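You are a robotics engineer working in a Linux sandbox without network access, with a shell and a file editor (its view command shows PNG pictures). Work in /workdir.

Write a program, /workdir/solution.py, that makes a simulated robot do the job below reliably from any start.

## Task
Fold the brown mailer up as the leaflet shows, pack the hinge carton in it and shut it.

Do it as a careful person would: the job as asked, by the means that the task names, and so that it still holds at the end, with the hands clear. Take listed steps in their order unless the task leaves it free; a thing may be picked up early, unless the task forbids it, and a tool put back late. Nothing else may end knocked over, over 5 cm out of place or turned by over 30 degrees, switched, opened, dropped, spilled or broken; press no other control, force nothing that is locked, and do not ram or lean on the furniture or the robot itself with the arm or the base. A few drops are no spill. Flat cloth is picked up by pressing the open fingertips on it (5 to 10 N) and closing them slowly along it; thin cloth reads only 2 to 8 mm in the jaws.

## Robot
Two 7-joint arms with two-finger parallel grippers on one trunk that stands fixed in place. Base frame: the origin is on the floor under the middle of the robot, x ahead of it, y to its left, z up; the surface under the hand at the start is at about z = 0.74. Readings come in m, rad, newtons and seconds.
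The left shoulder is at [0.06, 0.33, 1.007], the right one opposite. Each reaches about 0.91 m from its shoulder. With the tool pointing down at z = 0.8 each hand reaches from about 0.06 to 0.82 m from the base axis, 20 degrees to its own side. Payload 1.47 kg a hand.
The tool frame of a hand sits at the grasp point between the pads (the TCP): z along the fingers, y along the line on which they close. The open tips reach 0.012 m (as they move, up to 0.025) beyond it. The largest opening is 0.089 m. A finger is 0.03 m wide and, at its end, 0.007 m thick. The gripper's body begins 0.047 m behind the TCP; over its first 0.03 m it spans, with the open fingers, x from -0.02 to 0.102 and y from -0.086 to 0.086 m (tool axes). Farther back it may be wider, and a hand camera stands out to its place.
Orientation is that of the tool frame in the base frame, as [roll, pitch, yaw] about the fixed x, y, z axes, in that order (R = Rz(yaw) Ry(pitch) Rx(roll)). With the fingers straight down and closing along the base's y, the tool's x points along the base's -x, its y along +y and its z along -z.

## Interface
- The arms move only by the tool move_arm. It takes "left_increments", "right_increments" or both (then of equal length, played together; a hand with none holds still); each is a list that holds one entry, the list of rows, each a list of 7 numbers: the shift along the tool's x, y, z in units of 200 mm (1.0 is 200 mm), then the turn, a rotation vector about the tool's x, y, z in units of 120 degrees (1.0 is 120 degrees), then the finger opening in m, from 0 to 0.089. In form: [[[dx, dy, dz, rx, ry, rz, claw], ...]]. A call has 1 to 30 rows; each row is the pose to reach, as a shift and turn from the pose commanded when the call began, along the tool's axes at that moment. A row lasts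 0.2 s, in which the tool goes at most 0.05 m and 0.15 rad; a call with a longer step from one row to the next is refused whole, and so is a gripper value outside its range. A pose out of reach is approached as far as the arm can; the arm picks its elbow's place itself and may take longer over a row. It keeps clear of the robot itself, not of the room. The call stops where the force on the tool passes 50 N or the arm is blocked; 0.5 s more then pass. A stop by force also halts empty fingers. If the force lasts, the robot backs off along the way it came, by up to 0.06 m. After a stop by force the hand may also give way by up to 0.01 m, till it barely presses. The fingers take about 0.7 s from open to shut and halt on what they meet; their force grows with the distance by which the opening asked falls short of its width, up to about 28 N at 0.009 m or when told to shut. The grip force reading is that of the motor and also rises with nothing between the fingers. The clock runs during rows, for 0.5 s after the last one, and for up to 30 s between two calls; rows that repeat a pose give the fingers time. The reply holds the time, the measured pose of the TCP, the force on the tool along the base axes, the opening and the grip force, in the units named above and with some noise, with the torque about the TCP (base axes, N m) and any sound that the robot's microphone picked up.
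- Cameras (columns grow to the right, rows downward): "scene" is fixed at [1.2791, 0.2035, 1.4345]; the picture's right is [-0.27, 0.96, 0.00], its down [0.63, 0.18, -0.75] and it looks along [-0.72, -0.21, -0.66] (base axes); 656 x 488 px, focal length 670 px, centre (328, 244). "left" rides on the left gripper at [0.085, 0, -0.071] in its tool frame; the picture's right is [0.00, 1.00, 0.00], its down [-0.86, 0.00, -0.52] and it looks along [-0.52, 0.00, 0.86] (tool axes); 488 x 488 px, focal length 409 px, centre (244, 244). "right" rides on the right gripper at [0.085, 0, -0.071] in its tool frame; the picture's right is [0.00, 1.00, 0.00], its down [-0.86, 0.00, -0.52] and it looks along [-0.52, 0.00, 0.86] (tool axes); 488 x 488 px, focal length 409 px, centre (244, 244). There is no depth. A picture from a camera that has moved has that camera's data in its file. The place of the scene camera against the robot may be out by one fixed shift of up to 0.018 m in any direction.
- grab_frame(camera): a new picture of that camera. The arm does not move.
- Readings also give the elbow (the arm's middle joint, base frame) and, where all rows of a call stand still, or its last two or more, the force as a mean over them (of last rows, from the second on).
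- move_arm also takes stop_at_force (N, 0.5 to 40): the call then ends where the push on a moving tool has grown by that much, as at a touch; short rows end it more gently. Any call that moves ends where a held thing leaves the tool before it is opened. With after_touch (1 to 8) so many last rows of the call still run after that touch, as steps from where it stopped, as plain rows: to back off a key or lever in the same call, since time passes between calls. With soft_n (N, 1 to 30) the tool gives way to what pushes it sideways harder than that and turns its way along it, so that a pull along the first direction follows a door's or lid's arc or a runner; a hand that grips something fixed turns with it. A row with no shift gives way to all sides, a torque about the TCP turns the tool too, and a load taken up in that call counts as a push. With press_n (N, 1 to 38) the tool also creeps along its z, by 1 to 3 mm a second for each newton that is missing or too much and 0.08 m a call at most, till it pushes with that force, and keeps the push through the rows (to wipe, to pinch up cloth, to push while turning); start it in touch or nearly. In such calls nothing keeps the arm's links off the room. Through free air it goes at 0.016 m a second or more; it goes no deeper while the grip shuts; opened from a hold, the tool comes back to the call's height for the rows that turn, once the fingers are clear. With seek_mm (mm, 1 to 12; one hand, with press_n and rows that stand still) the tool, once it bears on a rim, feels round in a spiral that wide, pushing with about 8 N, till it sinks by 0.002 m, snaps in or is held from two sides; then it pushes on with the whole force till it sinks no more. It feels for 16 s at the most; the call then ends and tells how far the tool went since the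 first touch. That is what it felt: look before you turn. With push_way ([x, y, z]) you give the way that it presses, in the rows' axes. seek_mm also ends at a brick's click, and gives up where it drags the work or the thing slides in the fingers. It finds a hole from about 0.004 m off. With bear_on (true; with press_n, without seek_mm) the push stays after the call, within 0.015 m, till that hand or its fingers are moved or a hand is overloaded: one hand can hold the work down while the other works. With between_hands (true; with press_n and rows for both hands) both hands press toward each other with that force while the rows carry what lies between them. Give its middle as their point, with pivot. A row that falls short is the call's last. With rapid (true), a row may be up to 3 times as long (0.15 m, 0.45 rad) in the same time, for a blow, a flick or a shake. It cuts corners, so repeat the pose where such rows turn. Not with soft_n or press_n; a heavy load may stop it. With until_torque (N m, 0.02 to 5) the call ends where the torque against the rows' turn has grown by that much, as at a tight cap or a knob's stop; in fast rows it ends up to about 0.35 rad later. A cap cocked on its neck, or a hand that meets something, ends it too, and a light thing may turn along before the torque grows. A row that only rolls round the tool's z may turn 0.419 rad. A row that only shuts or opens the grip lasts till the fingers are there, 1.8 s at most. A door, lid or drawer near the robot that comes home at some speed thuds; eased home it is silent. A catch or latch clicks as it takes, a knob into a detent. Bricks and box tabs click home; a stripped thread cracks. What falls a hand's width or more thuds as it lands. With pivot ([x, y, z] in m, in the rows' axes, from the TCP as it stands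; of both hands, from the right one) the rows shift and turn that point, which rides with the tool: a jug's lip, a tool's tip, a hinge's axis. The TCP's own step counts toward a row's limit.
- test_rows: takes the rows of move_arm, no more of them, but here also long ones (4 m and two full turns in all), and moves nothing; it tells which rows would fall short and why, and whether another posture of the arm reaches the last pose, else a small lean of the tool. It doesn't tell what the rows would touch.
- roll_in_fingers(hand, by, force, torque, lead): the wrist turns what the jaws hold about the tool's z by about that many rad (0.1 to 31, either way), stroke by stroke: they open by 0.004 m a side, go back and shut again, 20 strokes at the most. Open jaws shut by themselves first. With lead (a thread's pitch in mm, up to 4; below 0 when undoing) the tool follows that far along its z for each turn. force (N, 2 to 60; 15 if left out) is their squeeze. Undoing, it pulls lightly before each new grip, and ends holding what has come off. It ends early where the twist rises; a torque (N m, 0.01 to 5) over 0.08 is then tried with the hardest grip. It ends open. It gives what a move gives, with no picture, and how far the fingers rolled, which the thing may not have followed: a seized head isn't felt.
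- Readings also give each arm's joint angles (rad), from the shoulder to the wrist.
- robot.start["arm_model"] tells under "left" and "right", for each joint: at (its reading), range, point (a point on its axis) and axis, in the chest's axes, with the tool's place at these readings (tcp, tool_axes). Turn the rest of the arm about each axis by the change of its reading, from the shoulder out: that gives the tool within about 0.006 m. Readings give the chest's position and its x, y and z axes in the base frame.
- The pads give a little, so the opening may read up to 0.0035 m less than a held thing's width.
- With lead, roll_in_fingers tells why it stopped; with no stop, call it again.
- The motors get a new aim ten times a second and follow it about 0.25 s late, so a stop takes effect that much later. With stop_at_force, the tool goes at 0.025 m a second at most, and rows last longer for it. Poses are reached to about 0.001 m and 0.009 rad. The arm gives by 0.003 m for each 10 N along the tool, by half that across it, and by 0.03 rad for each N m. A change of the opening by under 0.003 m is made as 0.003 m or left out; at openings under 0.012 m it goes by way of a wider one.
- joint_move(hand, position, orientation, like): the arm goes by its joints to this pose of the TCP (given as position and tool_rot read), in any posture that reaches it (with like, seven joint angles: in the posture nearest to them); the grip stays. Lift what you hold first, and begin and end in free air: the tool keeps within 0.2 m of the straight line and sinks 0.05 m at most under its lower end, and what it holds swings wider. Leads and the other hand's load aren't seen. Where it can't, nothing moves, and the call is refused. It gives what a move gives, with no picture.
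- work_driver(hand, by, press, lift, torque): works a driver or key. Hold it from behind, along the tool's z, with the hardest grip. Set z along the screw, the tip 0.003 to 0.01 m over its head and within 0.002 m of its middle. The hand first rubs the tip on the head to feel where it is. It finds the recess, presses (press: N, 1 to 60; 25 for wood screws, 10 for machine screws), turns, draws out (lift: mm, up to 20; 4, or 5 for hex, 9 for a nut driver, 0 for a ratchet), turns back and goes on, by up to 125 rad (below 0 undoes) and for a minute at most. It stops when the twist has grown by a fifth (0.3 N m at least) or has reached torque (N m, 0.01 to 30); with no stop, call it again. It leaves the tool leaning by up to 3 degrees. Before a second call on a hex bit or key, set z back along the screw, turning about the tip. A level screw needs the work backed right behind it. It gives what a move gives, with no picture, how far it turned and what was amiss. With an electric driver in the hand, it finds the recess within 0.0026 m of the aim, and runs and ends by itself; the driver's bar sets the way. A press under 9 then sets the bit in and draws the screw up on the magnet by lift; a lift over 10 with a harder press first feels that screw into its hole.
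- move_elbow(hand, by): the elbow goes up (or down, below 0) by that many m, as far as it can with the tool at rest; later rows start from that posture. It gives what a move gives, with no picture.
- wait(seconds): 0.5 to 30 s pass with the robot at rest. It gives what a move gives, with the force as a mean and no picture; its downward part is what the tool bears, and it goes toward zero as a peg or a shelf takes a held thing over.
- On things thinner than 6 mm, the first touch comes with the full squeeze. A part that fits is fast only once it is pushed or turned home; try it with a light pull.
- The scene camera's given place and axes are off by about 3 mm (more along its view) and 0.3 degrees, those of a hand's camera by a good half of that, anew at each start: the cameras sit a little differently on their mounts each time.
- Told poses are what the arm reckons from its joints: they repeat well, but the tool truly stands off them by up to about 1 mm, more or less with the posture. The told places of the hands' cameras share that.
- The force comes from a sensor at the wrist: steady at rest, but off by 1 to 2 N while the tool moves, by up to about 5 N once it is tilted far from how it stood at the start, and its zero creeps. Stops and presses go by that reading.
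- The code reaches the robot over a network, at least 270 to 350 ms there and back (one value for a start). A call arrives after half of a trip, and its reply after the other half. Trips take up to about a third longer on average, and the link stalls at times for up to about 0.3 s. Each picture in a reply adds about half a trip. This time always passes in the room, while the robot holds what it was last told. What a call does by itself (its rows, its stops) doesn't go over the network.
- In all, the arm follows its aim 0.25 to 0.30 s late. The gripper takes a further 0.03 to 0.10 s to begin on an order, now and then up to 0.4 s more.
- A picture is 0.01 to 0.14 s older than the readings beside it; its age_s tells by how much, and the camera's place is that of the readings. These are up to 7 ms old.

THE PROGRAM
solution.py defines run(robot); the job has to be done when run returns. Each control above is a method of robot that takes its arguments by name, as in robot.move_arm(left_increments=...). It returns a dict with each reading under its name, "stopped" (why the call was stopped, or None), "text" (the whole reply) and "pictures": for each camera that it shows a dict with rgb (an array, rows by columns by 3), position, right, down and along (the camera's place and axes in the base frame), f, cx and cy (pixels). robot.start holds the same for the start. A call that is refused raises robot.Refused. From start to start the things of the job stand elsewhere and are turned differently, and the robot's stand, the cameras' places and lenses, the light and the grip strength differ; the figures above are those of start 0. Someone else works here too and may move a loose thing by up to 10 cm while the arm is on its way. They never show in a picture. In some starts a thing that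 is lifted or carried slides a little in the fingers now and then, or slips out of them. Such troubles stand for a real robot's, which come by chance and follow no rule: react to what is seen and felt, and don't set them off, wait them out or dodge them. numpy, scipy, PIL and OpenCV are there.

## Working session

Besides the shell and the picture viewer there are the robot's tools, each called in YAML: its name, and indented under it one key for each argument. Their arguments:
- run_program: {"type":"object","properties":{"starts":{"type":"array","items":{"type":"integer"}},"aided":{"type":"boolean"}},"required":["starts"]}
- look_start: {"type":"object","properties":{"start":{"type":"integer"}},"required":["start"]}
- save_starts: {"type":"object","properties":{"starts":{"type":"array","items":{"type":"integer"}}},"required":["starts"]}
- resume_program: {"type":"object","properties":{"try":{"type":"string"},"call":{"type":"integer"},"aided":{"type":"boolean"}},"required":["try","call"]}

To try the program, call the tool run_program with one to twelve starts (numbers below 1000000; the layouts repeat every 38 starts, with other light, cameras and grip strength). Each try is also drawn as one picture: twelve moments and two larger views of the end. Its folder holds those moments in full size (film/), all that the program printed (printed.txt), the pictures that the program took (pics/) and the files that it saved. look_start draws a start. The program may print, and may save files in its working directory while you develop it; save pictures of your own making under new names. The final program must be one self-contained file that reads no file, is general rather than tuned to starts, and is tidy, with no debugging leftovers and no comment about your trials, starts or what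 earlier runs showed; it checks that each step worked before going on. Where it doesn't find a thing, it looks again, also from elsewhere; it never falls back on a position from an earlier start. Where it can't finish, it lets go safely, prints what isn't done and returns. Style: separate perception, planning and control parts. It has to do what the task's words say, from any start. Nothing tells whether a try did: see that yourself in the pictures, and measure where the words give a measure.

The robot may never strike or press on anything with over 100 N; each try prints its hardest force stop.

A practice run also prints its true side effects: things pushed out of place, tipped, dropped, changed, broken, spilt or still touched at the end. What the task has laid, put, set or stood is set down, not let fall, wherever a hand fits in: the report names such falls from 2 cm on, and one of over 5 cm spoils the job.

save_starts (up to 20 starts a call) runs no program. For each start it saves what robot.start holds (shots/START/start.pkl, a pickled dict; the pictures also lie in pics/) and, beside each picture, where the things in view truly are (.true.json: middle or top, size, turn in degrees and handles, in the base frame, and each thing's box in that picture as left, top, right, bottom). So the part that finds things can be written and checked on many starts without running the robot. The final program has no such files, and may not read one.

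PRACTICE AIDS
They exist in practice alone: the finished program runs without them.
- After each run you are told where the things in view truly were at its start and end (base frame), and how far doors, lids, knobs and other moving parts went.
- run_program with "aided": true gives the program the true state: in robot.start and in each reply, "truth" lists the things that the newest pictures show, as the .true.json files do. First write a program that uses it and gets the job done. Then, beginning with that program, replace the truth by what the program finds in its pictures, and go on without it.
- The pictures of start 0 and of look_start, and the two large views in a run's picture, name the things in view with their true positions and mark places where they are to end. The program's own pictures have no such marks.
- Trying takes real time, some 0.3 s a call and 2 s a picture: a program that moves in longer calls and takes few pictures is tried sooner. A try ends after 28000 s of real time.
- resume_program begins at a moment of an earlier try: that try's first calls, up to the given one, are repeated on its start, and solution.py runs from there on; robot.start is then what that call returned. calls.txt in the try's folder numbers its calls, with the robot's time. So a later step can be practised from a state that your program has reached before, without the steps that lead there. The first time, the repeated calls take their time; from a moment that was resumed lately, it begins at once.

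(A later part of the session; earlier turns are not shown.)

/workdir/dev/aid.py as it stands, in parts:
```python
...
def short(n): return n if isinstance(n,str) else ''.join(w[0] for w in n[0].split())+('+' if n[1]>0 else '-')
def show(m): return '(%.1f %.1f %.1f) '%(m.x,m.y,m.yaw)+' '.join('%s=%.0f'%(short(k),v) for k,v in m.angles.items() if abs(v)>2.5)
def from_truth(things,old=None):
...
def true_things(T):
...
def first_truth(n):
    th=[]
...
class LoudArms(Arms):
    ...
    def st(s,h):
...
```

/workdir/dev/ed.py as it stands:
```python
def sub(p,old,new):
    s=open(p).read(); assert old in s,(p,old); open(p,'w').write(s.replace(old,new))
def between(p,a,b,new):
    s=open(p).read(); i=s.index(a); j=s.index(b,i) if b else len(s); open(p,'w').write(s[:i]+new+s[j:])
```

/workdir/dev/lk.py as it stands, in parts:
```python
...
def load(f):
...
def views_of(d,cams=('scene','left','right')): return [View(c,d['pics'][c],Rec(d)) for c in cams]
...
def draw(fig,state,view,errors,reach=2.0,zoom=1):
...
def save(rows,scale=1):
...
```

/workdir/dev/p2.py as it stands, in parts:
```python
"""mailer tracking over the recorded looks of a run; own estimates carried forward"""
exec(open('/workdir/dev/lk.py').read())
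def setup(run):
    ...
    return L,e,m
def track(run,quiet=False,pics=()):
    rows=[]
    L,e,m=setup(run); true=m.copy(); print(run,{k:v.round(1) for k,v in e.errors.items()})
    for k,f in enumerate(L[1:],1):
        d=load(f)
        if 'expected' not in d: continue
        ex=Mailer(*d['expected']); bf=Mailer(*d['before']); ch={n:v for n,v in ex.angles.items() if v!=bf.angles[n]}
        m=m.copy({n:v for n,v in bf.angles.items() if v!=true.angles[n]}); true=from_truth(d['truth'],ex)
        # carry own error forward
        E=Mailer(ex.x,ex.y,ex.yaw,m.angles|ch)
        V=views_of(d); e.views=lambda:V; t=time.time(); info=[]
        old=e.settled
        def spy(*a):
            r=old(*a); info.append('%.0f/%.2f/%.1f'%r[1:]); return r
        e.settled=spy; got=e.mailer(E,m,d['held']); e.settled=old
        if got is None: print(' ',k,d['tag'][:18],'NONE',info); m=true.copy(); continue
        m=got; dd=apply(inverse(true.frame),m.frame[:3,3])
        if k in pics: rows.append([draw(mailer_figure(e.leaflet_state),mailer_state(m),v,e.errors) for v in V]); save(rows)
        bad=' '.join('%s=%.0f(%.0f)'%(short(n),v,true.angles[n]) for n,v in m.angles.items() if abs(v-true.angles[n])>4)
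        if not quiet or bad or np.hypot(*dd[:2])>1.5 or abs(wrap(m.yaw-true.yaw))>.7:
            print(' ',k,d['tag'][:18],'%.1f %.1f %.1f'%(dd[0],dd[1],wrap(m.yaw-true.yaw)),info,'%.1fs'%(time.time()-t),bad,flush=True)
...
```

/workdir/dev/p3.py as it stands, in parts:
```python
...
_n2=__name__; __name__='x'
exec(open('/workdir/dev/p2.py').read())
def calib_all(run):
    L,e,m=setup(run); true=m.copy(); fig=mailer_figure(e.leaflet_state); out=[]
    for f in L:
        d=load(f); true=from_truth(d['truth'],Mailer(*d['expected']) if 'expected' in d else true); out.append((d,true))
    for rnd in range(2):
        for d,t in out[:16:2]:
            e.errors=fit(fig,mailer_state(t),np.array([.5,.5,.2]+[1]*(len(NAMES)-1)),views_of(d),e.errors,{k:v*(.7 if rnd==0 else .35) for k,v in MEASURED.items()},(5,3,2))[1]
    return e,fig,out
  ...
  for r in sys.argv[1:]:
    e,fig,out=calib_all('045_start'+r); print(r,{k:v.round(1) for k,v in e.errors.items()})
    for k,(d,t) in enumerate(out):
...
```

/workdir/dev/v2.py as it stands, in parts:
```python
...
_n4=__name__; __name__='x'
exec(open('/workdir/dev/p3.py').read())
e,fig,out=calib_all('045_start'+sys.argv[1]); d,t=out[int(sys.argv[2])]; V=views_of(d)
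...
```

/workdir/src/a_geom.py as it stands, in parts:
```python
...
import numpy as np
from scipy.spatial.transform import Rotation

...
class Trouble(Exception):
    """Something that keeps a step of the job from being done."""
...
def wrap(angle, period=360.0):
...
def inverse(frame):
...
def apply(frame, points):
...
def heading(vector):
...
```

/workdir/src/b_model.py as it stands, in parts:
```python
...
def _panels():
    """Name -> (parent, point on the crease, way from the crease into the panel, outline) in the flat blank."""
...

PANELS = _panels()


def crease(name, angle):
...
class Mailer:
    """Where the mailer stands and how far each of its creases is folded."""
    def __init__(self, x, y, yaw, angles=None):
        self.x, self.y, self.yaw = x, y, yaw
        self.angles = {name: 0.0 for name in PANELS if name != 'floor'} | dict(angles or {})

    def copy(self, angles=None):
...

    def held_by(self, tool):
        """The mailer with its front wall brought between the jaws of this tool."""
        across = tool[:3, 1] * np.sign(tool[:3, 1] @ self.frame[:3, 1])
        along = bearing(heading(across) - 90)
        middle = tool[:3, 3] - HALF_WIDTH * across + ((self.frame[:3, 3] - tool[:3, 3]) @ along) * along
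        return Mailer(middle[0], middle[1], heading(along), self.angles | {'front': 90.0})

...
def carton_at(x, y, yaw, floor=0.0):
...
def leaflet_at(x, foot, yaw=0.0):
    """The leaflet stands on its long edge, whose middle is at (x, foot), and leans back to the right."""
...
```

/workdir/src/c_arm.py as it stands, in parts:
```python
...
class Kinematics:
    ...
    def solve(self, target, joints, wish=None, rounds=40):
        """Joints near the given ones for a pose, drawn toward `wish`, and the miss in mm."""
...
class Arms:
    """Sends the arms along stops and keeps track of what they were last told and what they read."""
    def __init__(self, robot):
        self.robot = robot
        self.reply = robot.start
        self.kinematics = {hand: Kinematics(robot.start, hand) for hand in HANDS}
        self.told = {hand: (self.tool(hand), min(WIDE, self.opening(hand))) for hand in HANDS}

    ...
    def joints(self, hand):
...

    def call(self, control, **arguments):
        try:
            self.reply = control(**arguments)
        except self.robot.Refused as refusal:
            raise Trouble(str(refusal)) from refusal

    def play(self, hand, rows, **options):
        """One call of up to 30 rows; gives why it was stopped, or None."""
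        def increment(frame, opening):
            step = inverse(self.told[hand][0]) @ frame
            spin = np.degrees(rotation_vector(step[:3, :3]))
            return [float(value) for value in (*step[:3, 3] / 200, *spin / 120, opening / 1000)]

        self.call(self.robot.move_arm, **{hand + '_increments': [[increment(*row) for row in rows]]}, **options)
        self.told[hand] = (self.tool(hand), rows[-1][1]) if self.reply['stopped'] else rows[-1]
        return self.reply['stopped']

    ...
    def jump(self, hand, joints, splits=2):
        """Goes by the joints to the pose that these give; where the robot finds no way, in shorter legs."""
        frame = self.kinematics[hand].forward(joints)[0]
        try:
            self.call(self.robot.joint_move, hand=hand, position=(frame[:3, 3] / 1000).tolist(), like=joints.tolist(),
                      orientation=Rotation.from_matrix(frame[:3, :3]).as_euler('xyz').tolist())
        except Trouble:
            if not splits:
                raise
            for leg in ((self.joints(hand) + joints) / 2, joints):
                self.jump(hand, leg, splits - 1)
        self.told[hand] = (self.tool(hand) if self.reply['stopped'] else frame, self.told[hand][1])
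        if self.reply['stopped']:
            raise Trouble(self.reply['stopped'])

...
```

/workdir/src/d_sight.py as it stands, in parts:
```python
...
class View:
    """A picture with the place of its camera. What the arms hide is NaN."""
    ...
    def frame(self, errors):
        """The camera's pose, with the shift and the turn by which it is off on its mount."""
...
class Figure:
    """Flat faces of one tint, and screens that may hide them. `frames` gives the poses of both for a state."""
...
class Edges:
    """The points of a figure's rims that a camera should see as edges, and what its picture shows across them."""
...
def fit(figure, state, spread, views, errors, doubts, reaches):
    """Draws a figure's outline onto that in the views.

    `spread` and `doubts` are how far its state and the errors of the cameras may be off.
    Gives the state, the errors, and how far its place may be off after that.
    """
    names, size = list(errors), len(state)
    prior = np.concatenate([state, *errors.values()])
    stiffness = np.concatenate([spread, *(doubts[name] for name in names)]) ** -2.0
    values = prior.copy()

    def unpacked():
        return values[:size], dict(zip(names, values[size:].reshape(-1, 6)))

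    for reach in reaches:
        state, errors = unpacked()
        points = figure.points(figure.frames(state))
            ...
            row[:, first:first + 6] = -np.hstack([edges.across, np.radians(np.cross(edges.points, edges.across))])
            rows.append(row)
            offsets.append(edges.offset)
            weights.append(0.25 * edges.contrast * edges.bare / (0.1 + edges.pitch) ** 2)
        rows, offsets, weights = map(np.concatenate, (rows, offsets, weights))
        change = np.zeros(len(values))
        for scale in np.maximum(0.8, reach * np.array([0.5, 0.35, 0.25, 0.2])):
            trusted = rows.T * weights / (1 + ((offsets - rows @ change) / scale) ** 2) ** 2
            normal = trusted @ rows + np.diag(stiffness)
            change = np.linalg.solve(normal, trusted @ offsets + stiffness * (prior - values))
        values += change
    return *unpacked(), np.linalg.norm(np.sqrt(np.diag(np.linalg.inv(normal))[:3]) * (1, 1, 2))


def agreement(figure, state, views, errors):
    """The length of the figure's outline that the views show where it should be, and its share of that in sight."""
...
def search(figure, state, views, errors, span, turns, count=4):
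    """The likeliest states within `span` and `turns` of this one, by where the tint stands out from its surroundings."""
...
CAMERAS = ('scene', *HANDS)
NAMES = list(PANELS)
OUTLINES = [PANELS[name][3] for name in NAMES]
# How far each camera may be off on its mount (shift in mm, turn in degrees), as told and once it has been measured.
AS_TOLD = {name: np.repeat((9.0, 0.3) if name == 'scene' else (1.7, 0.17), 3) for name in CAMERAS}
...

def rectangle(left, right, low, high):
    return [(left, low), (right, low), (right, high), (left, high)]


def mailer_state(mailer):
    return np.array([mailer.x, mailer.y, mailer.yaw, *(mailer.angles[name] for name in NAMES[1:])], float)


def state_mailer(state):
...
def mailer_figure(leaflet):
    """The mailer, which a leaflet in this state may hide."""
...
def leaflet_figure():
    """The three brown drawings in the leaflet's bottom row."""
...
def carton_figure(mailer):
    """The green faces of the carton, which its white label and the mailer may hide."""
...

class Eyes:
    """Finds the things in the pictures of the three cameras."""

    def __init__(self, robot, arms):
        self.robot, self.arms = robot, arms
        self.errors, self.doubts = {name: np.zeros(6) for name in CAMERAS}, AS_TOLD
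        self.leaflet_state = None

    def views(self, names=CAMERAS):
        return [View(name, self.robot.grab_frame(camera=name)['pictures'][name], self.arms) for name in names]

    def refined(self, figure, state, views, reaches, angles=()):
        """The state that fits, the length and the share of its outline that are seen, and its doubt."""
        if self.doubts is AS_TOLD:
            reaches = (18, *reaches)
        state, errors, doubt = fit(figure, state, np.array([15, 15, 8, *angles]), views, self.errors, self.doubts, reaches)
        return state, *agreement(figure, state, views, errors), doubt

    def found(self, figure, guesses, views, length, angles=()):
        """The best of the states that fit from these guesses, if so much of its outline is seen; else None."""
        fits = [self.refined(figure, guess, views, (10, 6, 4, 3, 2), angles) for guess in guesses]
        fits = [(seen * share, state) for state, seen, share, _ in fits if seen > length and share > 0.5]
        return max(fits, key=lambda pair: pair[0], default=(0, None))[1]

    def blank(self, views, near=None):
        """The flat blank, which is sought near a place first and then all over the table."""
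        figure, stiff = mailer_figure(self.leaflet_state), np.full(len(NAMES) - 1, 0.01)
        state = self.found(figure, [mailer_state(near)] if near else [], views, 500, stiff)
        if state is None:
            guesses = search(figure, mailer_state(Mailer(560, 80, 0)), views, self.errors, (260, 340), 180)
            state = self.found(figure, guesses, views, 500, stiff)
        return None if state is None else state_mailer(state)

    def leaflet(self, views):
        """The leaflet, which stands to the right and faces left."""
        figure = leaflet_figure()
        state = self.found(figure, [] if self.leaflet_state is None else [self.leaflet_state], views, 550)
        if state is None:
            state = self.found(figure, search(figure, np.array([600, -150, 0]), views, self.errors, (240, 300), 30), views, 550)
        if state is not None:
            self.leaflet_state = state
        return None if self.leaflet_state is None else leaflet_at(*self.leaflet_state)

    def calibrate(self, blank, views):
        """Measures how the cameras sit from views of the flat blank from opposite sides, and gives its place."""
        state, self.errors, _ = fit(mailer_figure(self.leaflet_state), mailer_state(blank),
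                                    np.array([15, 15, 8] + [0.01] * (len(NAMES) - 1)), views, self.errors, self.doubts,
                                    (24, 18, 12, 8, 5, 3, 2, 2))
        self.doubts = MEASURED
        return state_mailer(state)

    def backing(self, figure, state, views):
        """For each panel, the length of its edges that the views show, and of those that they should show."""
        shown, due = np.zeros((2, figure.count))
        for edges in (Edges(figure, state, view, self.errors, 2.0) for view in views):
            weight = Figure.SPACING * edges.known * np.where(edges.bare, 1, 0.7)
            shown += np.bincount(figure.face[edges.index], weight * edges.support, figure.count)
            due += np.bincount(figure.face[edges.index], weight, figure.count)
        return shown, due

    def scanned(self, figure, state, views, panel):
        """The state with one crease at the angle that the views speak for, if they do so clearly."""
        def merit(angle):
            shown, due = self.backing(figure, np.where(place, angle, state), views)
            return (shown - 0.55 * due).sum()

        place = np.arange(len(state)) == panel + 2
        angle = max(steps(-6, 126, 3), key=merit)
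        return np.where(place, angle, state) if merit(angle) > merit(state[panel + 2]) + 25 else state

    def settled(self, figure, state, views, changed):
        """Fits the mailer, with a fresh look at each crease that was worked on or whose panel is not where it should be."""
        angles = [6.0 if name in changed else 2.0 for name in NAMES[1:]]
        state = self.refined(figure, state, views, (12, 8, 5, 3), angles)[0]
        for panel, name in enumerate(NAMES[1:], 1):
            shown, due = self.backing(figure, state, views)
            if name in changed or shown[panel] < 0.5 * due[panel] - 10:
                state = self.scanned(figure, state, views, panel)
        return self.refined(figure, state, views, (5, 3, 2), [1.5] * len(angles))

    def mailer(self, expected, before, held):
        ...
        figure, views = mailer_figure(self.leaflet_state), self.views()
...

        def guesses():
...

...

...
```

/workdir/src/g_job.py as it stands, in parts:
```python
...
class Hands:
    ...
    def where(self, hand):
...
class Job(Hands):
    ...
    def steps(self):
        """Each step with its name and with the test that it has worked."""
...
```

View /workdir/pics/m.png

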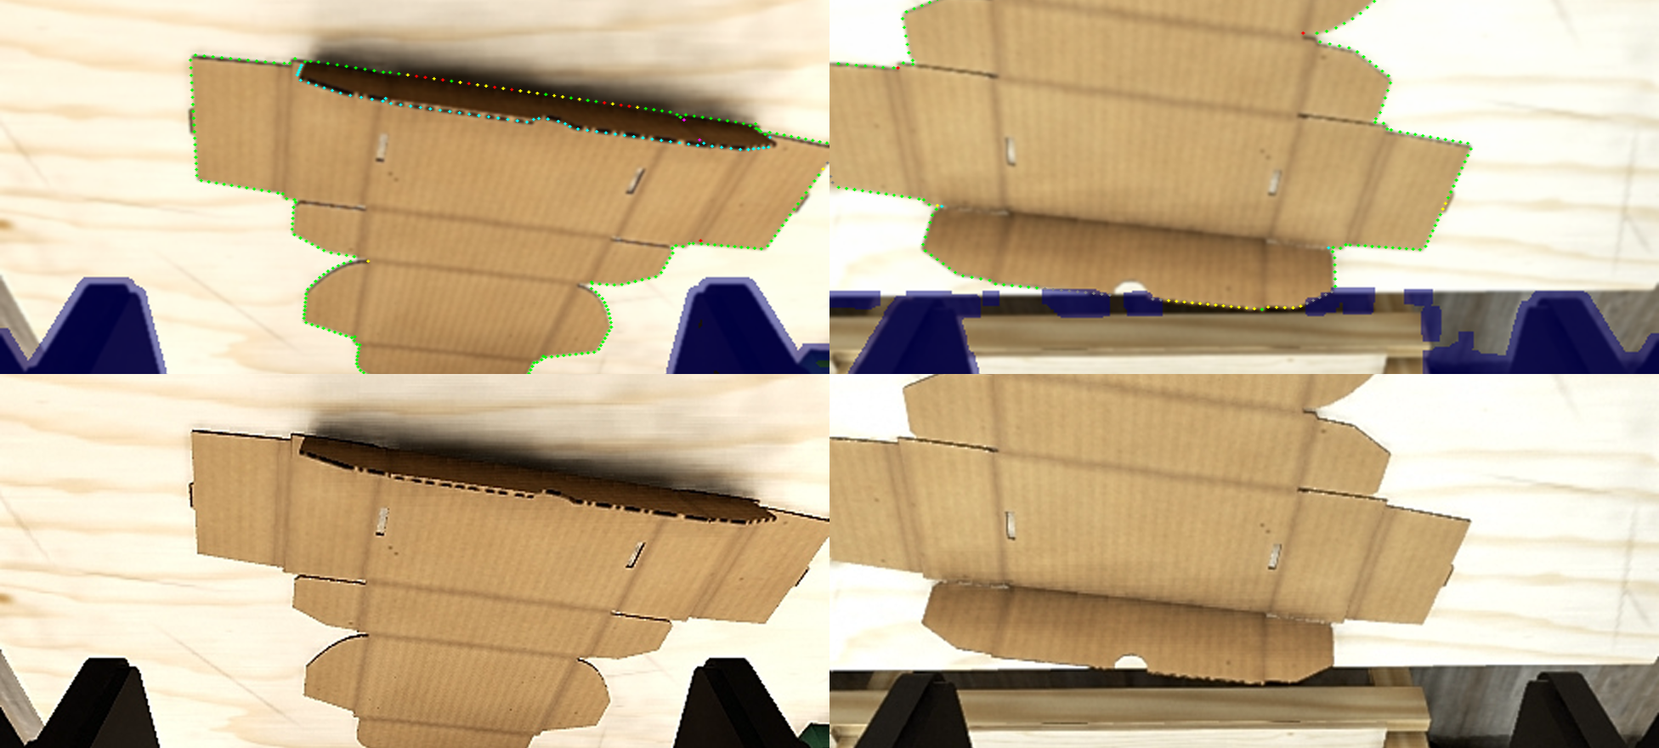

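```bash
cd /workdir; cat > dev/p5.py <<'EOF'
"""margins: expected against best rival >12 deg away, on the look after (success) and before (faked failure) the stroke"""
_n4=__name__; __name__='x'
exec(open('/workdir/dev/p3.py').read())
import collections
R=collections.defaultdict(lambda:([],[]))
K=np.array([.55,.65,.75])
for r in sys.argv[1:]:
    e,fig,out=calib_all('045_start'+r)
    for k,(d,t) in enumerate(out):
        if 'expected' not in d: continue
        ex=Mailer(*d['expected']); bf=Mailer(*d['before'])
        for n,v in ex.angles.items():
            if abs(v-bf.angles[n])>20:
                for j,(dd,tt) in enumerate(((d,t),out[k-1])):
                    if j and abs(tt.angles[n]-v)<20: continue
                    V=views_of(dd); st=mailer_state(tt); p=NAMES.index(n); A=steps(-6,126,3); M=[]
                    for a in A:
                        s=st.copy(); s[p+2]=a; sh,du=e.backing(fig,s,V); M.append(sh.sum()-K*du.sum())
                    M=np.array(M); c=v if j else t.angles[n]
                    R[short(n)+'%d'%v][j].append(M[abs(A-c)>12].max(0)-M[abs(A-c)<=3].max(0))
pickle.dump(dict(R),open('/tmp/R%s.pkl'%sys.argv[1],'wb'))
EOF
export OMP_NUM_THREADS=1; python dev/p5.py 0 1 15 & python dev/p5.py 18 31 33; wait; python - <<'EOF'
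import pickle,numpy as np
a,b=(pickle.load(open('/tmp/R%d.pkl'%k,'rb')) for k in (0,18))
for n in a:
    s=np.array(a[n][0]+b.get(n,([],[]))[0]); f=np.array(a[n][1]+b.get(n,([],[]))[1])
    print(n.ljust(9),'success max',s.max(0).round(),' failure min',f.min(0).round() if len(f) else None,'median',np.median(f,0).round() if len(f) else None)
EOF
```

```text
front73   success max [ 18.  -4. -26.]  failure min [225. 220. 216.] median [348. 348. 348.]
back27    success max [-285. -249. -213.]  failure min [516. 501. 486.] median [745. 729. 712.]
back64    success max [-489. -443. -379.]  failure min [528. 528. 461.] median [588. 573. 558.]
be+88     success max [-41. -40. -38.]  failure min [113. 118. 122.] median [148. 147. 145.]
fe+88     success max [-29. -29. -28.]  failure min [80. 81. 83.] median [ 85.  93. 101.]
o+42      success max [-292. -264. -216.]  failure min [390. 394. 398.] median [447. 450. 452.]
be-88     success max [-39. -34. -27.]  failure min [33. 30. 27.] median [61. 57. 54.]
fe-88     success max [-32. -30. -21.]  failure min [46. 51. 57.] median [74. 85. 98.]
o-42      success max [-138. -119.  -95.]  failure min [198. 205. 211.] median [363. 379. 395.]
back88    success max [-264. -223. -181.]  failure min [576. 520. 464.] median [705. 612. 544.]
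tuck55    success max [14.  5. -3.]  failure min [214. 205. 195.] median [244. 255. 267.]
w-94      success max [-32. -33. -34.]  failure min [58. 72. 87.] median [102. 117. 129.]
w+94      success max [-27. -26. -26.]  failure min [5. 5. 5.] median [70. 69. 67.]
lid89     success max [-223. -200. -177.]  failure min [432. 504. 576.] median [610. 682. 761.]
tuck90    success max [54. 42. 30.]  failure min [160. 161. 161.] median [189. 195. 201.]
```

```bash
cd /workdir; python - <<'EOF'
exec(open('dev/ed.py').read())
sub('src/d_sight.py',"(shown - 0.55 * due).sum()","(shown - 0.7 * due).sum()")
sub('src/d_sight.py',"merit(state[panel + 2]) + 25","merit(state[panel + 2]) + 30")
sub('dev/p2.py',"L,e,m=setup(run); true=m.copy(); print(run,{k:v.round(1) for k,v in e.errors.items()})","L,e,m=setup(run); true=m.copy(); e=calib_all(run)[0]; print(run)")
s=open('dev/p3.py').read(); i=s.index('def calib_all'); j=s.index("if _n2")
sub('dev/p2.py',"def track(",s[i:j]+"def track(")
sub('dev/p2.py',"or np.hypot(*dd[:2])>1.5 or abs(wrap(m.yaw-true.yaw))>.7","or np.hypot(*dd[:2])>2 or abs(wrap(m.yaw-true.yaw))>.8")
sub('dev/p2.py',"if abs(v-true.angles[n])>4)","if abs(v-true.angles[n])>(12 if n[0] in ('top','inner') else 5))")
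EOF
export OMP_NUM_THREADS=1; python dev/p2.py q 0 1 15 > /tmp/a.txt 2>&1 & python dev/p2.py q 18 31 33 > /tmp/b.txt 2>&1; wait; cat /tmp/a.txt /tmp/b.txt
```

```text
045_start0
  28 16 the packing of  0.6 -0.0 0.0 ['896/0.87/1.2'] 0.3s o-=99(89)
  29 16 the packing of  0.6 0.6 -0.3 ['2209/0.88/0.8'] 0.7s o-=100(89) i-=-3(88)
  31 17 the shutting of -0.4 1.7 -0.3 ['1448/0.94/1.0'] 0.6s o-=100(89) i-=48(88)
  32 17 the shutting of 0.9 0.3 -0.3 ['1701/0.88/0.9'] 1.1s o-=100(89) i-=48(88)
045_start1
  17 9 an inner side wa -0.8 -0.1 -0.3 ['1717/0.88/1.0'] 0.9s fe-=88(93)
  32 17 the shutting of -0.9 1.9 0.3 ['1538/0.93/1.0'] 0.3s 
  33 17 the shutting of -0.9 -0.5 0.4 ['1799/0.92/0.9'] 1.0s tuck=78(88)
045_start15
  17 10 an inner side w 2.0 0.3 0.2 ['1470/0.82/0.9'] 0.9s 
  28 16 the packing of  -0.6 0.3 0.1 ['1314/0.92/1.1'] 0.3s o-=99(89)
  29 16 the packing of  0.6 0.1 0.1 ['2259/0.88/0.8'] 0.7s o-=100(89) i-=-3(87)
  31 17 the shutting of 0.8 -0.0 0.1 ['1543/0.96/0.9'] 0.6s o-=100(89) i-=-3(87)
  32 17 the shutting of 0.0 0.4 0.5 ['1720/0.88/0.9'] 1.0s o-=100(89) i-=-3(88)
045_start18
  1 0 the front wall 0.2 2.3 0.1 ['1383/0.98/0.9'] 0.2s 
  3 1 the back wall's  0.4 2.3 0.2 ['1118/0.99/1.1'] 0.2s 
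  5 1 the back wall's  0.2 2.0 -0.1 ['1374/0.78/1.0'] 0.9s 
  26 16 the packing of  -0.2 -0.1 -0.2 ['845/0.91/1.1'] 0.2s o-=99(89)
  27 16 the packing of  0.0 0.3 0.3 ['1637/0.85/0.9'] 0.6s o-=100(89) i-=0(87)
  29 17 the shutting of 0.2 0.9 0.3 ['819/0.95/0.9'] 0.3s o-=100(89) i-=0(87)
  30 17 the shutting of 0.2 0.9 0.1 ['1389/0.93/0.9'] 1.0s o-=100(89) i-=0(87)
045_start31
  30 16 the packing of  -0.7 -0.3 -0.1 ['1085/0.92/1.1'] 0.2s tuck=60(55)
  31 16 the packing of  0.6 0.2 -0.1 ['486/0.25/1.9', '2146/0.83/0.8'] 2.3s tuck=59(47)
  34 17 the shutting of 0.4 0.5 0.4 ['1745/0.86/0.9'] 1.0s tuck=81(89)
045_start33
  15 9 an inner side wa -0.3 -1.3 -0.1 ['1528/0.86/0.9'] 0.9s be-=88(93)
  32 17 the shutting of -2.0 0.0 -0.4 ['948/0.94/1.0'] 0.3s 
```

```bash
cd /workdir; export OMP_NUM_THREADS=1; python dev/p2.py q,21,28,29 0 >/dev/null
```

```text
(no output)
```

View /workdir/pics/m.png

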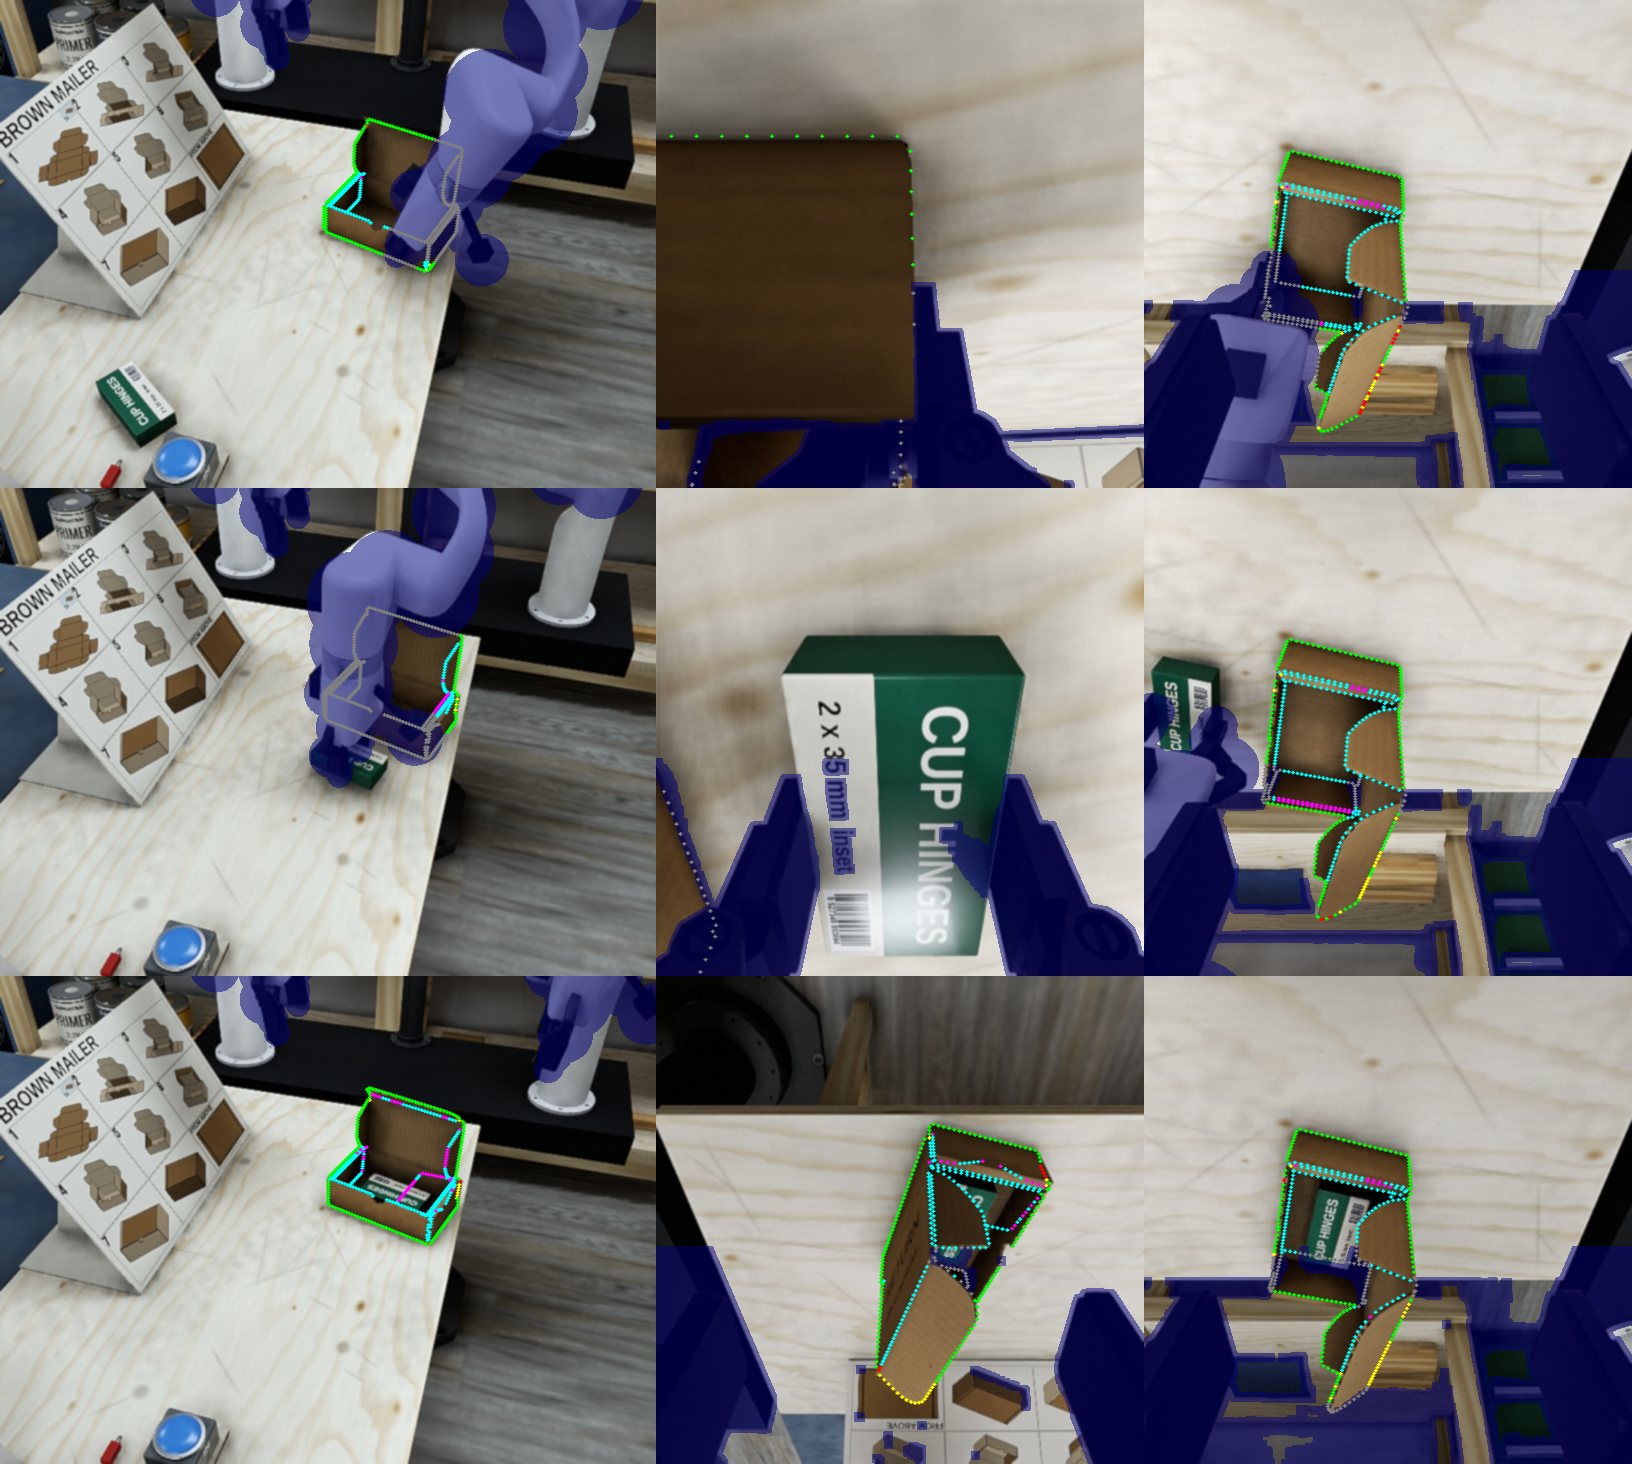

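```bash
cd /workdir; grep -h "see" runs/045_start0/log.txt | cut -c1-110; for s in 0 1 15 18 31 33; do grep -c HEARD runs/045_start$s/log.txt; done; grep -h -B1 HEARD runs/045_start31/log.txt | cut -c1-200
```

```text
  see1 t=20 off 0.0 0.0 0.0 tilt 0  (587 49 -4)
  see2 t=65 off 1.1 -1.9 -1.0 tilt 0 front=72 (588 47 -5)
  see3 t=74 off 0.0 0.0 0.0 tilt 0  (588 47 -5)
  see4 t=93 off -0.2 0.4 0.0 tilt 0 front=90 (480 81 -90)
  see5 t=123 off 0.0 -0.2 0.1 tilt 0 front=90 back=27 (480 81 -90)
  see6 t=157 off -1.0 0.0 0.0 tilt 0 front=72 back=64 (480 82 -90)
  see7 t=183 off 0.1 -0.8 0.2 tilt 0 front=90 (479 81 -105)
  see8 t=202 off 0.0 -0.9 0.1 tilt 0 front=90 back=51 be+=87 (479 81 -105)
  see9 t=220 off 0.0 -0.8 0.2 tilt 0 front=90 fe+=89 (479 81 -105)
  see10 t=249 off 0.0 -0.9 0.0 tilt 0 front=90 o+=41 t+=13 (479 81 -105)
  see11 t=280 off 0.0 0.5 -0.1 tilt 0 front=90 back=46 be-=89 (479 81 -105)
  see12 t=300 off 0.0 0.1 -0.1 tilt 0 front=90 fe-=89 (479 81 -105)
  see13 t=330 off 0.0 0.1 -0.1 tilt 0 front=90 o-=46 t-=1 i-=-7 (479 81 -105)
  see14 t=349 off 0.7 1.2 0.0 tilt 0 front=90 back=88 (480 80 -105)
  see15 t=390 off 0.0 -0.0 0.0 tilt 0 front=88 (480 80 -105)
  see16 t=434 off 0.0 -0.0 0.0 tilt 0 o+=89 t+=92 i+=87 (480 80 -105)
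  see17 t=447 off -0.3 1.0 0.0 tilt 0 o-=89 t-=92 i-=88 (481 80 -105)
  see18 t=452 off 0.0 0.0 0.0 tilt 0  (481 80 -105)
  see19 t=490 off 0.0 0.3 -0.1 tilt 0 front=90 tuck=56 (481 80 -105)
  see20 t=518 off 0.0 0.3 -0.1 tilt 0 front=90 w-=94 (481 80 -105)
  see21 t=560 off 0.0 -0.2 -0.0 tilt 0 front=90 w+=93 (481 80 -105)
  see28 t=630 off 0.0 0.0 0.0 tilt 0  (481 80 -105)
  see29 t=644 off 0.1 -8.2 0.0 tilt 0 tuck=50 (473 82 -105)
  see31 t=663 off 0.0 0.0 0.0 tilt 0  (473 82 -105)
  see32 t=695 off -1.3 4.8 1.0 tilt 0 lid=91 tuck=89 (478 82 -104)
2
2
2
2
2
2
   373 r[83.6 12.9  7. ] F[ 2.3 -0.3  4.1] g9.2/15N box [-1.  0.] 0 t0 t+=70 i+=110 fe-=91
   374 r[83.7 12.7  6.8] F[-1.9  0.3  0.7] g9.2/22N HEARD click box [-1.  0.] 0 t0 t+=82 i+=99
--
   427 l[-84.6  10.1  68.4] F[ 0.3  0.1 -0.2] g0.0 box [0. 0.] 0 t0 t-=74 i-=104
   429 l[-84.1  11.   54.7] F[ 0.3 -5.9 15.3] g0.0 HEARD click box [0. 1.] 0 t0 t-=91 i-=88
```

```bash
cd /workdir; python - <<'EOF'
exec(open('dev/ed.py').read())
sub('src/a_geom.py',"from scipy.spatial.transform import Rotation","from scipy.linalg import block_diag\nfrom scipy.spatial.transform import Rotation")
D='src/d_sight.py'
sub(D,"""    `spread` and `doubts` are how far its state and the errors of the cameras may be off.
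    Gives the state, the errors, and how far its place may be off after that.
""","""    `spread` is how far its state may be off, and `doubts` are the covariances of the cameras' errors.
    Gives the state, the errors and the covariance of all these.
""")
sub(D,"stiffness = np.concatenate([spread, *(doubts[name] for name in names)]) ** -2.0","stiffness = np.linalg.inv(block_diag(np.diag(np.square(spread)), *doubts.values()))")
sub(D,"""            normal = trusted @ rows + np.diag(stiffness)
            change = np.linalg.solve(normal, trusted @ offsets + stiffness * (prior - values))
        values += change
    return *unpacked(), np.linalg.norm(np.sqrt(np.diag(np.linalg.inv(normal))[:3]) * (1, 1, 2))
""","""            covariance = np.linalg.inv(trusted @ rows + stiffness)
            change = covariance @ (trusted @ offsets + stiffness @ (prior - values))
        values += change
    return *unpacked(), covariance
""")
between(D,"# How far each camera may be off","def rectangle",'''# How far each camera may be off on its mount (shift in mm, turn in degrees), and how far from one picture to the next.
AS_TOLD = {name: np.diag(np.repeat((9.0, 0.3) if name == 'scene' else (2.2, 0.17), 3) ** 2) for name in CAMERAS}
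UNSTEADY = np.diag(np.repeat((0.6, 0.05), 3) ** 2)


''')
between(D,"class Eyes:",None,'''class Eyes:
    """Finds the things in the pictures of the three cameras."""

    def __init__(self, arms):
        self.arms = arms
        self.errors, self.doubts = {name: np.zeros(6) for name in CAMERAS}, AS_TOLD
        self.leaflet_state = None

    def views(self, names=CAMERAS):
        return [View(name, self.arms.picture(name), self.arms) for name in names]

    def refined(self, figure, state, views, reaches, angles=()):
        """The state that fits, the length and the share of its outline that are seen, and the doubt of its place."""
        if self.doubts is AS_TOLD:
            reaches = (18, *reaches)
        state, errors, covariance = fit(figure, state, [15, 15, 8, *angles], views, self.errors, self.doubts, reaches)
        return state, *agreement(figure, state, views, errors), np.sqrt(np.diag(covariance)[:3] @ (1, 1, 4))

    def found(self, figure, guesses, views, length, angles=()):
        """The best of the states that fit from these guesses, if so much of its outline is seen; else None."""
        fits = [self.refined(figure, guess, views, (10, 6, 4, 3, 2), angles) for guess in guesses]
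        fits = [(seen * share, state) for state, seen, share, _ in fits if seen > length and share > 0.5]
        return max(fits, key=lambda pair: pair[0], default=(0, None))[1]

    def leaflet(self, views):
        """The leaflet, which stands to the right and faces left; or None."""
        figure = leaflet_figure()
        state = self.found(figure, search(figure, np.array([600, -150, 0]), views, self.errors, (240, 300), 30), views, 550)
        if state is not None:
            self.leaflet_state = state
        return None if self.leaflet_state is None else leaflet_at(*self.leaflet_state)

    def blank(self, views, near=None):
        """The flat blank, which is sought near a place first and then all over the table; or None."""
        figure = mailer_figure(self.leaflet_state)
        state = self.found(figure, [mailer_state(near)] if near else [], views, 500, FLAT)
        if state is None:
            guesses = search(figure, mailer_state(Mailer(560, 80, 0)), views, self.errors, (260, 340), 180)
            state = self.found(figure, guesses, views, 500, FLAT)
        return None if state is None else state_mailer(state)

    def calibrate(self, blank, views):
        """Measures how the cameras sit from views of the flat blank from several sides, and gives its place."""
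        state, self.errors, covariance = fit(mailer_figure(self.leaflet_state), mailer_state(blank), [15, 15, 8, *FLAT],
                                             views, self.errors, self.doubts, (24, 18, 12, 8, 5, 3, 2, 2))
        blocks = (slice(first, first + 6) for first in range(len(state), len(covariance), 6))
        self.doubts = {name: covariance[block, block] + UNSTEADY for name, block in zip(CAMERAS, blocks)}
        return state_mailer(state)

    def backing(self, figure, state, views):
        """For each panel, the length of its edges that the views show, and of those that they should show."""
        shown, due = np.zeros((2, figure.count))
        for edges in (Edges(figure, state, view, self.errors, 2.0) for view in views):
            weight = Figure.SPACING * edges.known * np.where(edges.bare, 1, 0.7)
            shown += np.bincount(figure.face[edges.index], weight * edges.support, figure.count)
            due += np.bincount(figure.face[edges.index], weight, figure.count)
        return shown, due

    def scanned(self, figure, state, views, panel):
        """The state with one crease at the angle that the views speak for, if they do so clearly."""
        def merit(angle):
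            shown, due = self.backing(figure, np.where(place, angle, state), views)
            return (shown - 0.7 * due).sum()

        place = np.arange(len(state)) == panel + 2
        angle = max(steps(-6, 126, 3), key=merit)
        return np.where(place, angle, state) if merit(angle) > merit(state[panel + 2]) + 30 else state

    def settled(self, figure, state, views, changed):
        """Fits the mailer, with a fresh look at each crease that was worked on or whose panel is not where it should be."""
        def spread(worked, others):
            return [worked if name in changed else 0.5 if state_mailer(state).locked(name) else others for name in CREASES]

        state = self.refined(figure, state, views, (12, 8, 5, 3), spread(6.0, 2.0))[0]
        for panel, name in enumerate(CREASES, 1):
            shown, due = self.backing(figure, state, views)
            if name in changed or (shown[panel] < 0.5 * due[panel] - 10 and not state_mailer(state).locked(name)):
                state = self.scanned(figure, state, views, panel)
        return self.refined(figure, state, views, (5, 3, 2), spread(1.5, 1.5))

    def mailer(self, views, expected, changed, held):
        """The mailer, which is sought where it is expected first and then, unless it is held, all around; or None."""
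        def guesses():
            yield mailer_state(expected)
            if not held:
                yield from search(figure, mailer_state(expected), views, self.errors, (140, 140), 60, 3)

        figure = mailer_figure(self.leaflet_state)
        for guess in guesses():
            state, seen, share, doubt = self.settled(figure, guess, views, changed)
            if seen > 300 and share > 0.6 and doubt < 2.0:
                return state_mailer(state)
        return None

    def carton(self, views, mailer):
        """The carton, on the table or in the mailer; or None."""
        figure = carton_figure(mailer)
        guesses = [*search(figure, np.array([680, 40, 0]), views, self.errors, (330, 420), 180),
                   *(np.array([mailer.x, mailer.y, mailer.yaw + flip]) for flip in (0, 180))]
        state = self.found(figure, guesses, views, 130)
        return None if state is None else carton_at(*state)
''')
s=open(D).read()
s=s.replace("NAMES = list(PANELS)\nOUTLINES = [PANELS[name][3] for name in NAMES]\n","OUTLINES = [outline for *_, outline in PANELS.values()]\nFLAT = [0.01] * len(CREASES)\n").replace("NAMES[1:]","CREASES")
open(D,'w').write(s)
B='src/b_model.py'
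sub(B,"PANELS = _panels()\n","PANELS = _panels()\nCREASES = list(PANELS)[1:]\n")
sub(B,"{name: 0.0 for name in PANELS if name != 'floor'}","dict.fromkeys(CREASES, 0.0)")
sub(B,"    def held_by(","""    def rolled(self, end):
        \"\"\"Whether the double wall at this end stands.\"\"\"
        return min(self.angles['outer', end], self.angles['inner', end]) > 70

    def locked(self, name):
        \"\"\"Whether a double wall keeps this crease from moving.\"\"\"
        if name in ('front', 'back'):
            return self.rolled(1) or self.rolled(-1)
        return name not in ('lid', 'tuck') and name[0] != 'wing' and self.rolled(name[1])

    def held_by(""")
C='src/c_arm.py'
sub(C,"""        self.reply = robot.start
""","""        self.reply, self.clicks = robot.start, 0
""")
sub(C,"""    def call(self, control, **arguments):
        try:
            self.reply = control(**arguments)
        except self.robot.Refused as refusal:
            raise Trouble(str(refusal)) from refusal
""","""    def call(self, control, **arguments):
        try:
            reply = control(**arguments)
        except self.robot.Refused as refusal:
            raise Trouble(str(refusal)) from refusal
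        self.clicks += 'click' in str(reply.get('heard'))
        return reply

    def picture(self, camera):
        return self.call(self.robot.grab_frame, camera=camera)['pictures'][camera]
""")
sub(C,"        self.call(self.robot.move_arm, **{hand + '_increments': [[increment(*row) for row in rows]]}, **options)","        options[hand + '_increments'] = [[increment(*row) for row in rows]]\n        self.reply = self.call(self.robot.move_arm, **options)")
sub(C,"""            self.call(self.robot.joint_move, hand=hand, position=(frame[:3, 3] / 1000).tolist(), like=joints.tolist(),
                      orientation=Rotation.from_matrix(frame[:3, :3]).as_euler('xyz').tolist())""","""            self.reply = self.call(self.robot.joint_move, hand=hand, position=(frame[:3, 3] / 1000).tolist(),
                                   orientation=Rotation.from_matrix(frame[:3, :3]).as_euler('xyz').tolist(),
                                   like=joints.tolist())""")
sub('dev/lk.py',"E0=","NAMES=list(PANELS)\nE0=")
EOF
cat > dev/p6.py <<'EOF'
"""carton finding on start pictures after a calibration on the blank"""
exec(open('/workdir/dev/lk.py').read())
rows=[]
for n in map(int,sys.argv[1:]):
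    s=pickle.load(open('shots/%d/start.pkl'%n,'rb')); a=Arms(type('R',(),{'start':s})); m=from_truth(first_truth(n)); T=m.T
    V=[View(c,s['pictures'][c],a) for c in CAMERAS]; e=Eyes(a); t=time.time()
    L=e.leaflet(V); b=e.calibrate(e.blank(V),V); c=e.carton(V,b); TT=true_things(T); tc=TT.get('carton')
    f=lambda A,B,p=360:'%s %.1f'%((A.frame[:2,3]-B.frame[:2,3]),wrap(heading(A.frame[:3,0])-heading(B.frame[:3,0]),p)) if A and B else None
    fig=carton_figure(b); st=np.array([*tc.frame[:2,3],heading(tc.frame[:3,0])]); R=[e.refined(fig,st+(0,0,k),V,(10,6,4,3,2)) for k in (0,180)]
    print(n,'blank',f(b,m),'carton',f(c,tc),['%.0f/%.2f/%.1f'%r[1:] for r in R],'%.1fs'%(time.time()-t),flush=True)
    if c is None and len(rows)<6:
        ims=[]
        for v in V:
            im=draw(fig,R[0][0],v,e.errors,zoom=3); p=apply(inverse(v.frame(e.errors)),tc.frame[:3,3]); px=((v.centre+v.focal*p[:2]/p[2])*3).astype(int)
            ims.append(cv2.getRectSubPix(im,(400,240),tuple(map(float,px))))
        rows.append(ims)
if rows: save(rows)
EOF
export OMP_NUM_THREADS=1; python dev/p6.py $(seq 19 37) > /tmp/b.txt 2>&1 & sleep 3; python dev/p6.py $(seq 0 18) > /tmp/a.txt 2>&1; wait; cat /tmp/a.txt /tmp/b.txt
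```

```text
0 blank [-1.7 -1.3] -0.4 carton None ['291/0.48/2.8', '222/0.34/3.3'] 1.4s
1 blank [-3.2 -0.6] 0.1 carton [-5.2 -1.8] 0.7 ['315/0.89/4.3', '274/0.50/4.4'] 1.3s
2 blank [-1.2  1.2] 0.2 carton [-2.7  1. ] 0.3 ['281/0.51/3.5', '271/0.41/3.5'] 1.4s
3 blank [-1.1  1.1] 0.2 carton [-1.5  1.9] -0.2 ['477/0.69/3.4', '255/0.45/3.4'] 1.4s
4 blank [-1.9 -1.9] -0.4 carton [-4.2 -2.1] -0.0 ['368/0.71/2.8', '283/0.31/2.9'] 1.4s
5 blank [-3.  -1.8] -0.0 carton None ['245/0.39/3.4', '137/0.28/3.6'] 1.4s
6 blank [-0.9  0.3] 0.1 carton None ['236/0.41/3.0', '168/0.26/3.3'] 1.4s
7 blank [-0.7 -2.7] 0.4 carton [-2.  -2.5] -0.5 ['410/0.54/2.9', '284/0.38/3.0'] 1.5s
8 blank [-2.7 -0.3] -0.4 carton [-3.9  0.7] -0.3 ['503/0.71/2.7', '322/0.47/2.7'] 1.4s
9 blank [-3.4  0.4] -0.3 carton [-5.  -0.3] -0.5 ['394/0.54/2.8', '245/0.39/3.4'] 1.4s
10 blank [ 0.1 -0. ] -0.6 carton None ['253/0.48/3.5', '224/0.36/3.6'] 1.4s
11 blank [-0.2 -1.5] 0.2 carton [-1.7 -1.9] 0.0 ['430/0.78/3.3', '307/0.48/3.8'] 1.3s
12 blank [-2.4  0.1] -0.1 carton None ['160/0.29/6.0', '42/0.12/15.3'] 1.4s
13 blank [-2.   1.6] 0.3 carton None ['201/0.29/3.4', '102/0.18/3.8'] 1.4s
14 blank [-1.4  1.6] 0.4 carton [-2.4  2.6] 0.7 ['483/0.86/4.3', '259/0.74/4.5'] 1.4s
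15 blank [-1.6 -1.7] -0.4 carton [-2.9 -2.1] -0.6 ['314/0.52/3.5', '245/0.35/3.7'] 1.5s
16 blank [ 0.1 -0.9] -0.1 carton None ['218/0.28/3.5', '133/0.28/3.8'] 1.5s
17 blank [-0.5 -1.3] 0.4 carton [-1.6 -1.1] 0.4 ['372/0.71/2.4', '245/0.32/3.0'] 1.4s
18 blank [-0.6 -0.9] 0.2 carton None ['134/0.37/3.7', '56/0.15/4.1'] 1.4s
19 blank [ 0.3 -1.6] 0.3 carton [-0.6 -2.2] 0.1 ['333/0.58/2.9', '274/0.41/3.4'] 1.4s
20 blank [ 1.7 -1.9] -0.2 carton None ['211/0.37/3.8', '208/0.29/4.0'] 1.4s
21 blank [-1. -1.] 0.0 carton [-1.2 -1.4] -0.1 ['501/0.67/2.8', '271/0.42/3.0'] 1.4s
22 blank [-0.9 -0.7] 0.3 carton None ['86/0.13/10.9', '94/0.14/10.3'] 1.4s
23 blank [-1.2  1.4] -0.0 carton None ['254/0.46/3.1', '236/0.35/3.3'] 1.4s
24 blank [ 1.5 -1. ] 0.4 carton None ['253/0.37/2.9', '245/0.32/2.8'] 1.4s
25 blank [-0.5 -1.1] -0.2 carton None ['228/0.35/3.3', '217/0.30/3.5'] 1.4s
26 blank [-0.2  2. ] -0.3 carton [-1.7  3. ] 0.6 ['542/0.82/2.7', '297/0.53/3.0'] 1.4s
27 blank [0.7 0.2] -0.2 carton [-0.1 -0.1] 0.8 ['319/0.61/3.1', '237/0.38/3.5'] 1.5s
28 blank [-0.9  0.9] 0.2 carton [-2.7  0.3] -0.4 ['383/0.59/2.6', '272/0.39/3.0'] 1.4s
29 blank [-1. -1.] 0.4 carton None ['267/0.42/3.9', '160/0.29/3.8'] 1.4s
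30 blank [-0.5 -0.1] 0.6 carton [-1.8 -0.7] 0.3 ['309/0.67/3.4', '286/0.37/3.1'] 1.4s
31 blank [-1.3 -0.8] -0.5 carton [-3.3 -1.7] -0.7 ['350/0.80/3.7', '254/0.45/4.1'] 1.4s
32 blank [-1.5  0.3] -0.5 carton [-3.1  0.4] -0.2 ['388/0.69/3.0', '217/0.46/3.4'] 1.4s
33 blank [-1.4 -0.7] -0.1 carton None ['214/0.33/3.2', '168/0.28/4.2'] 1.6s
34 blank [ 1.  -0.5] 0.0 carton [-1. -0.] -0.2 ['502/0.73/3.1', '326/0.50/2.9'] 1.3s
35 blank [2.  0.2] -0.4 carton [-0.1  0. ] 0.5 ['254/0.69/3.3', '215/0.37/3.4'] 1.4s
36 blank [-1.8 -1.6] -0.1 carton [-2.9 -1.4] 0.6 ['355/0.50/4.0', '268/0.39/3.5'] 1.4s
37 blank [-1.  -0.1] 0.1 carton None ['176/0.40/3.8', '207/0.29/3.7'] 1.3s
```

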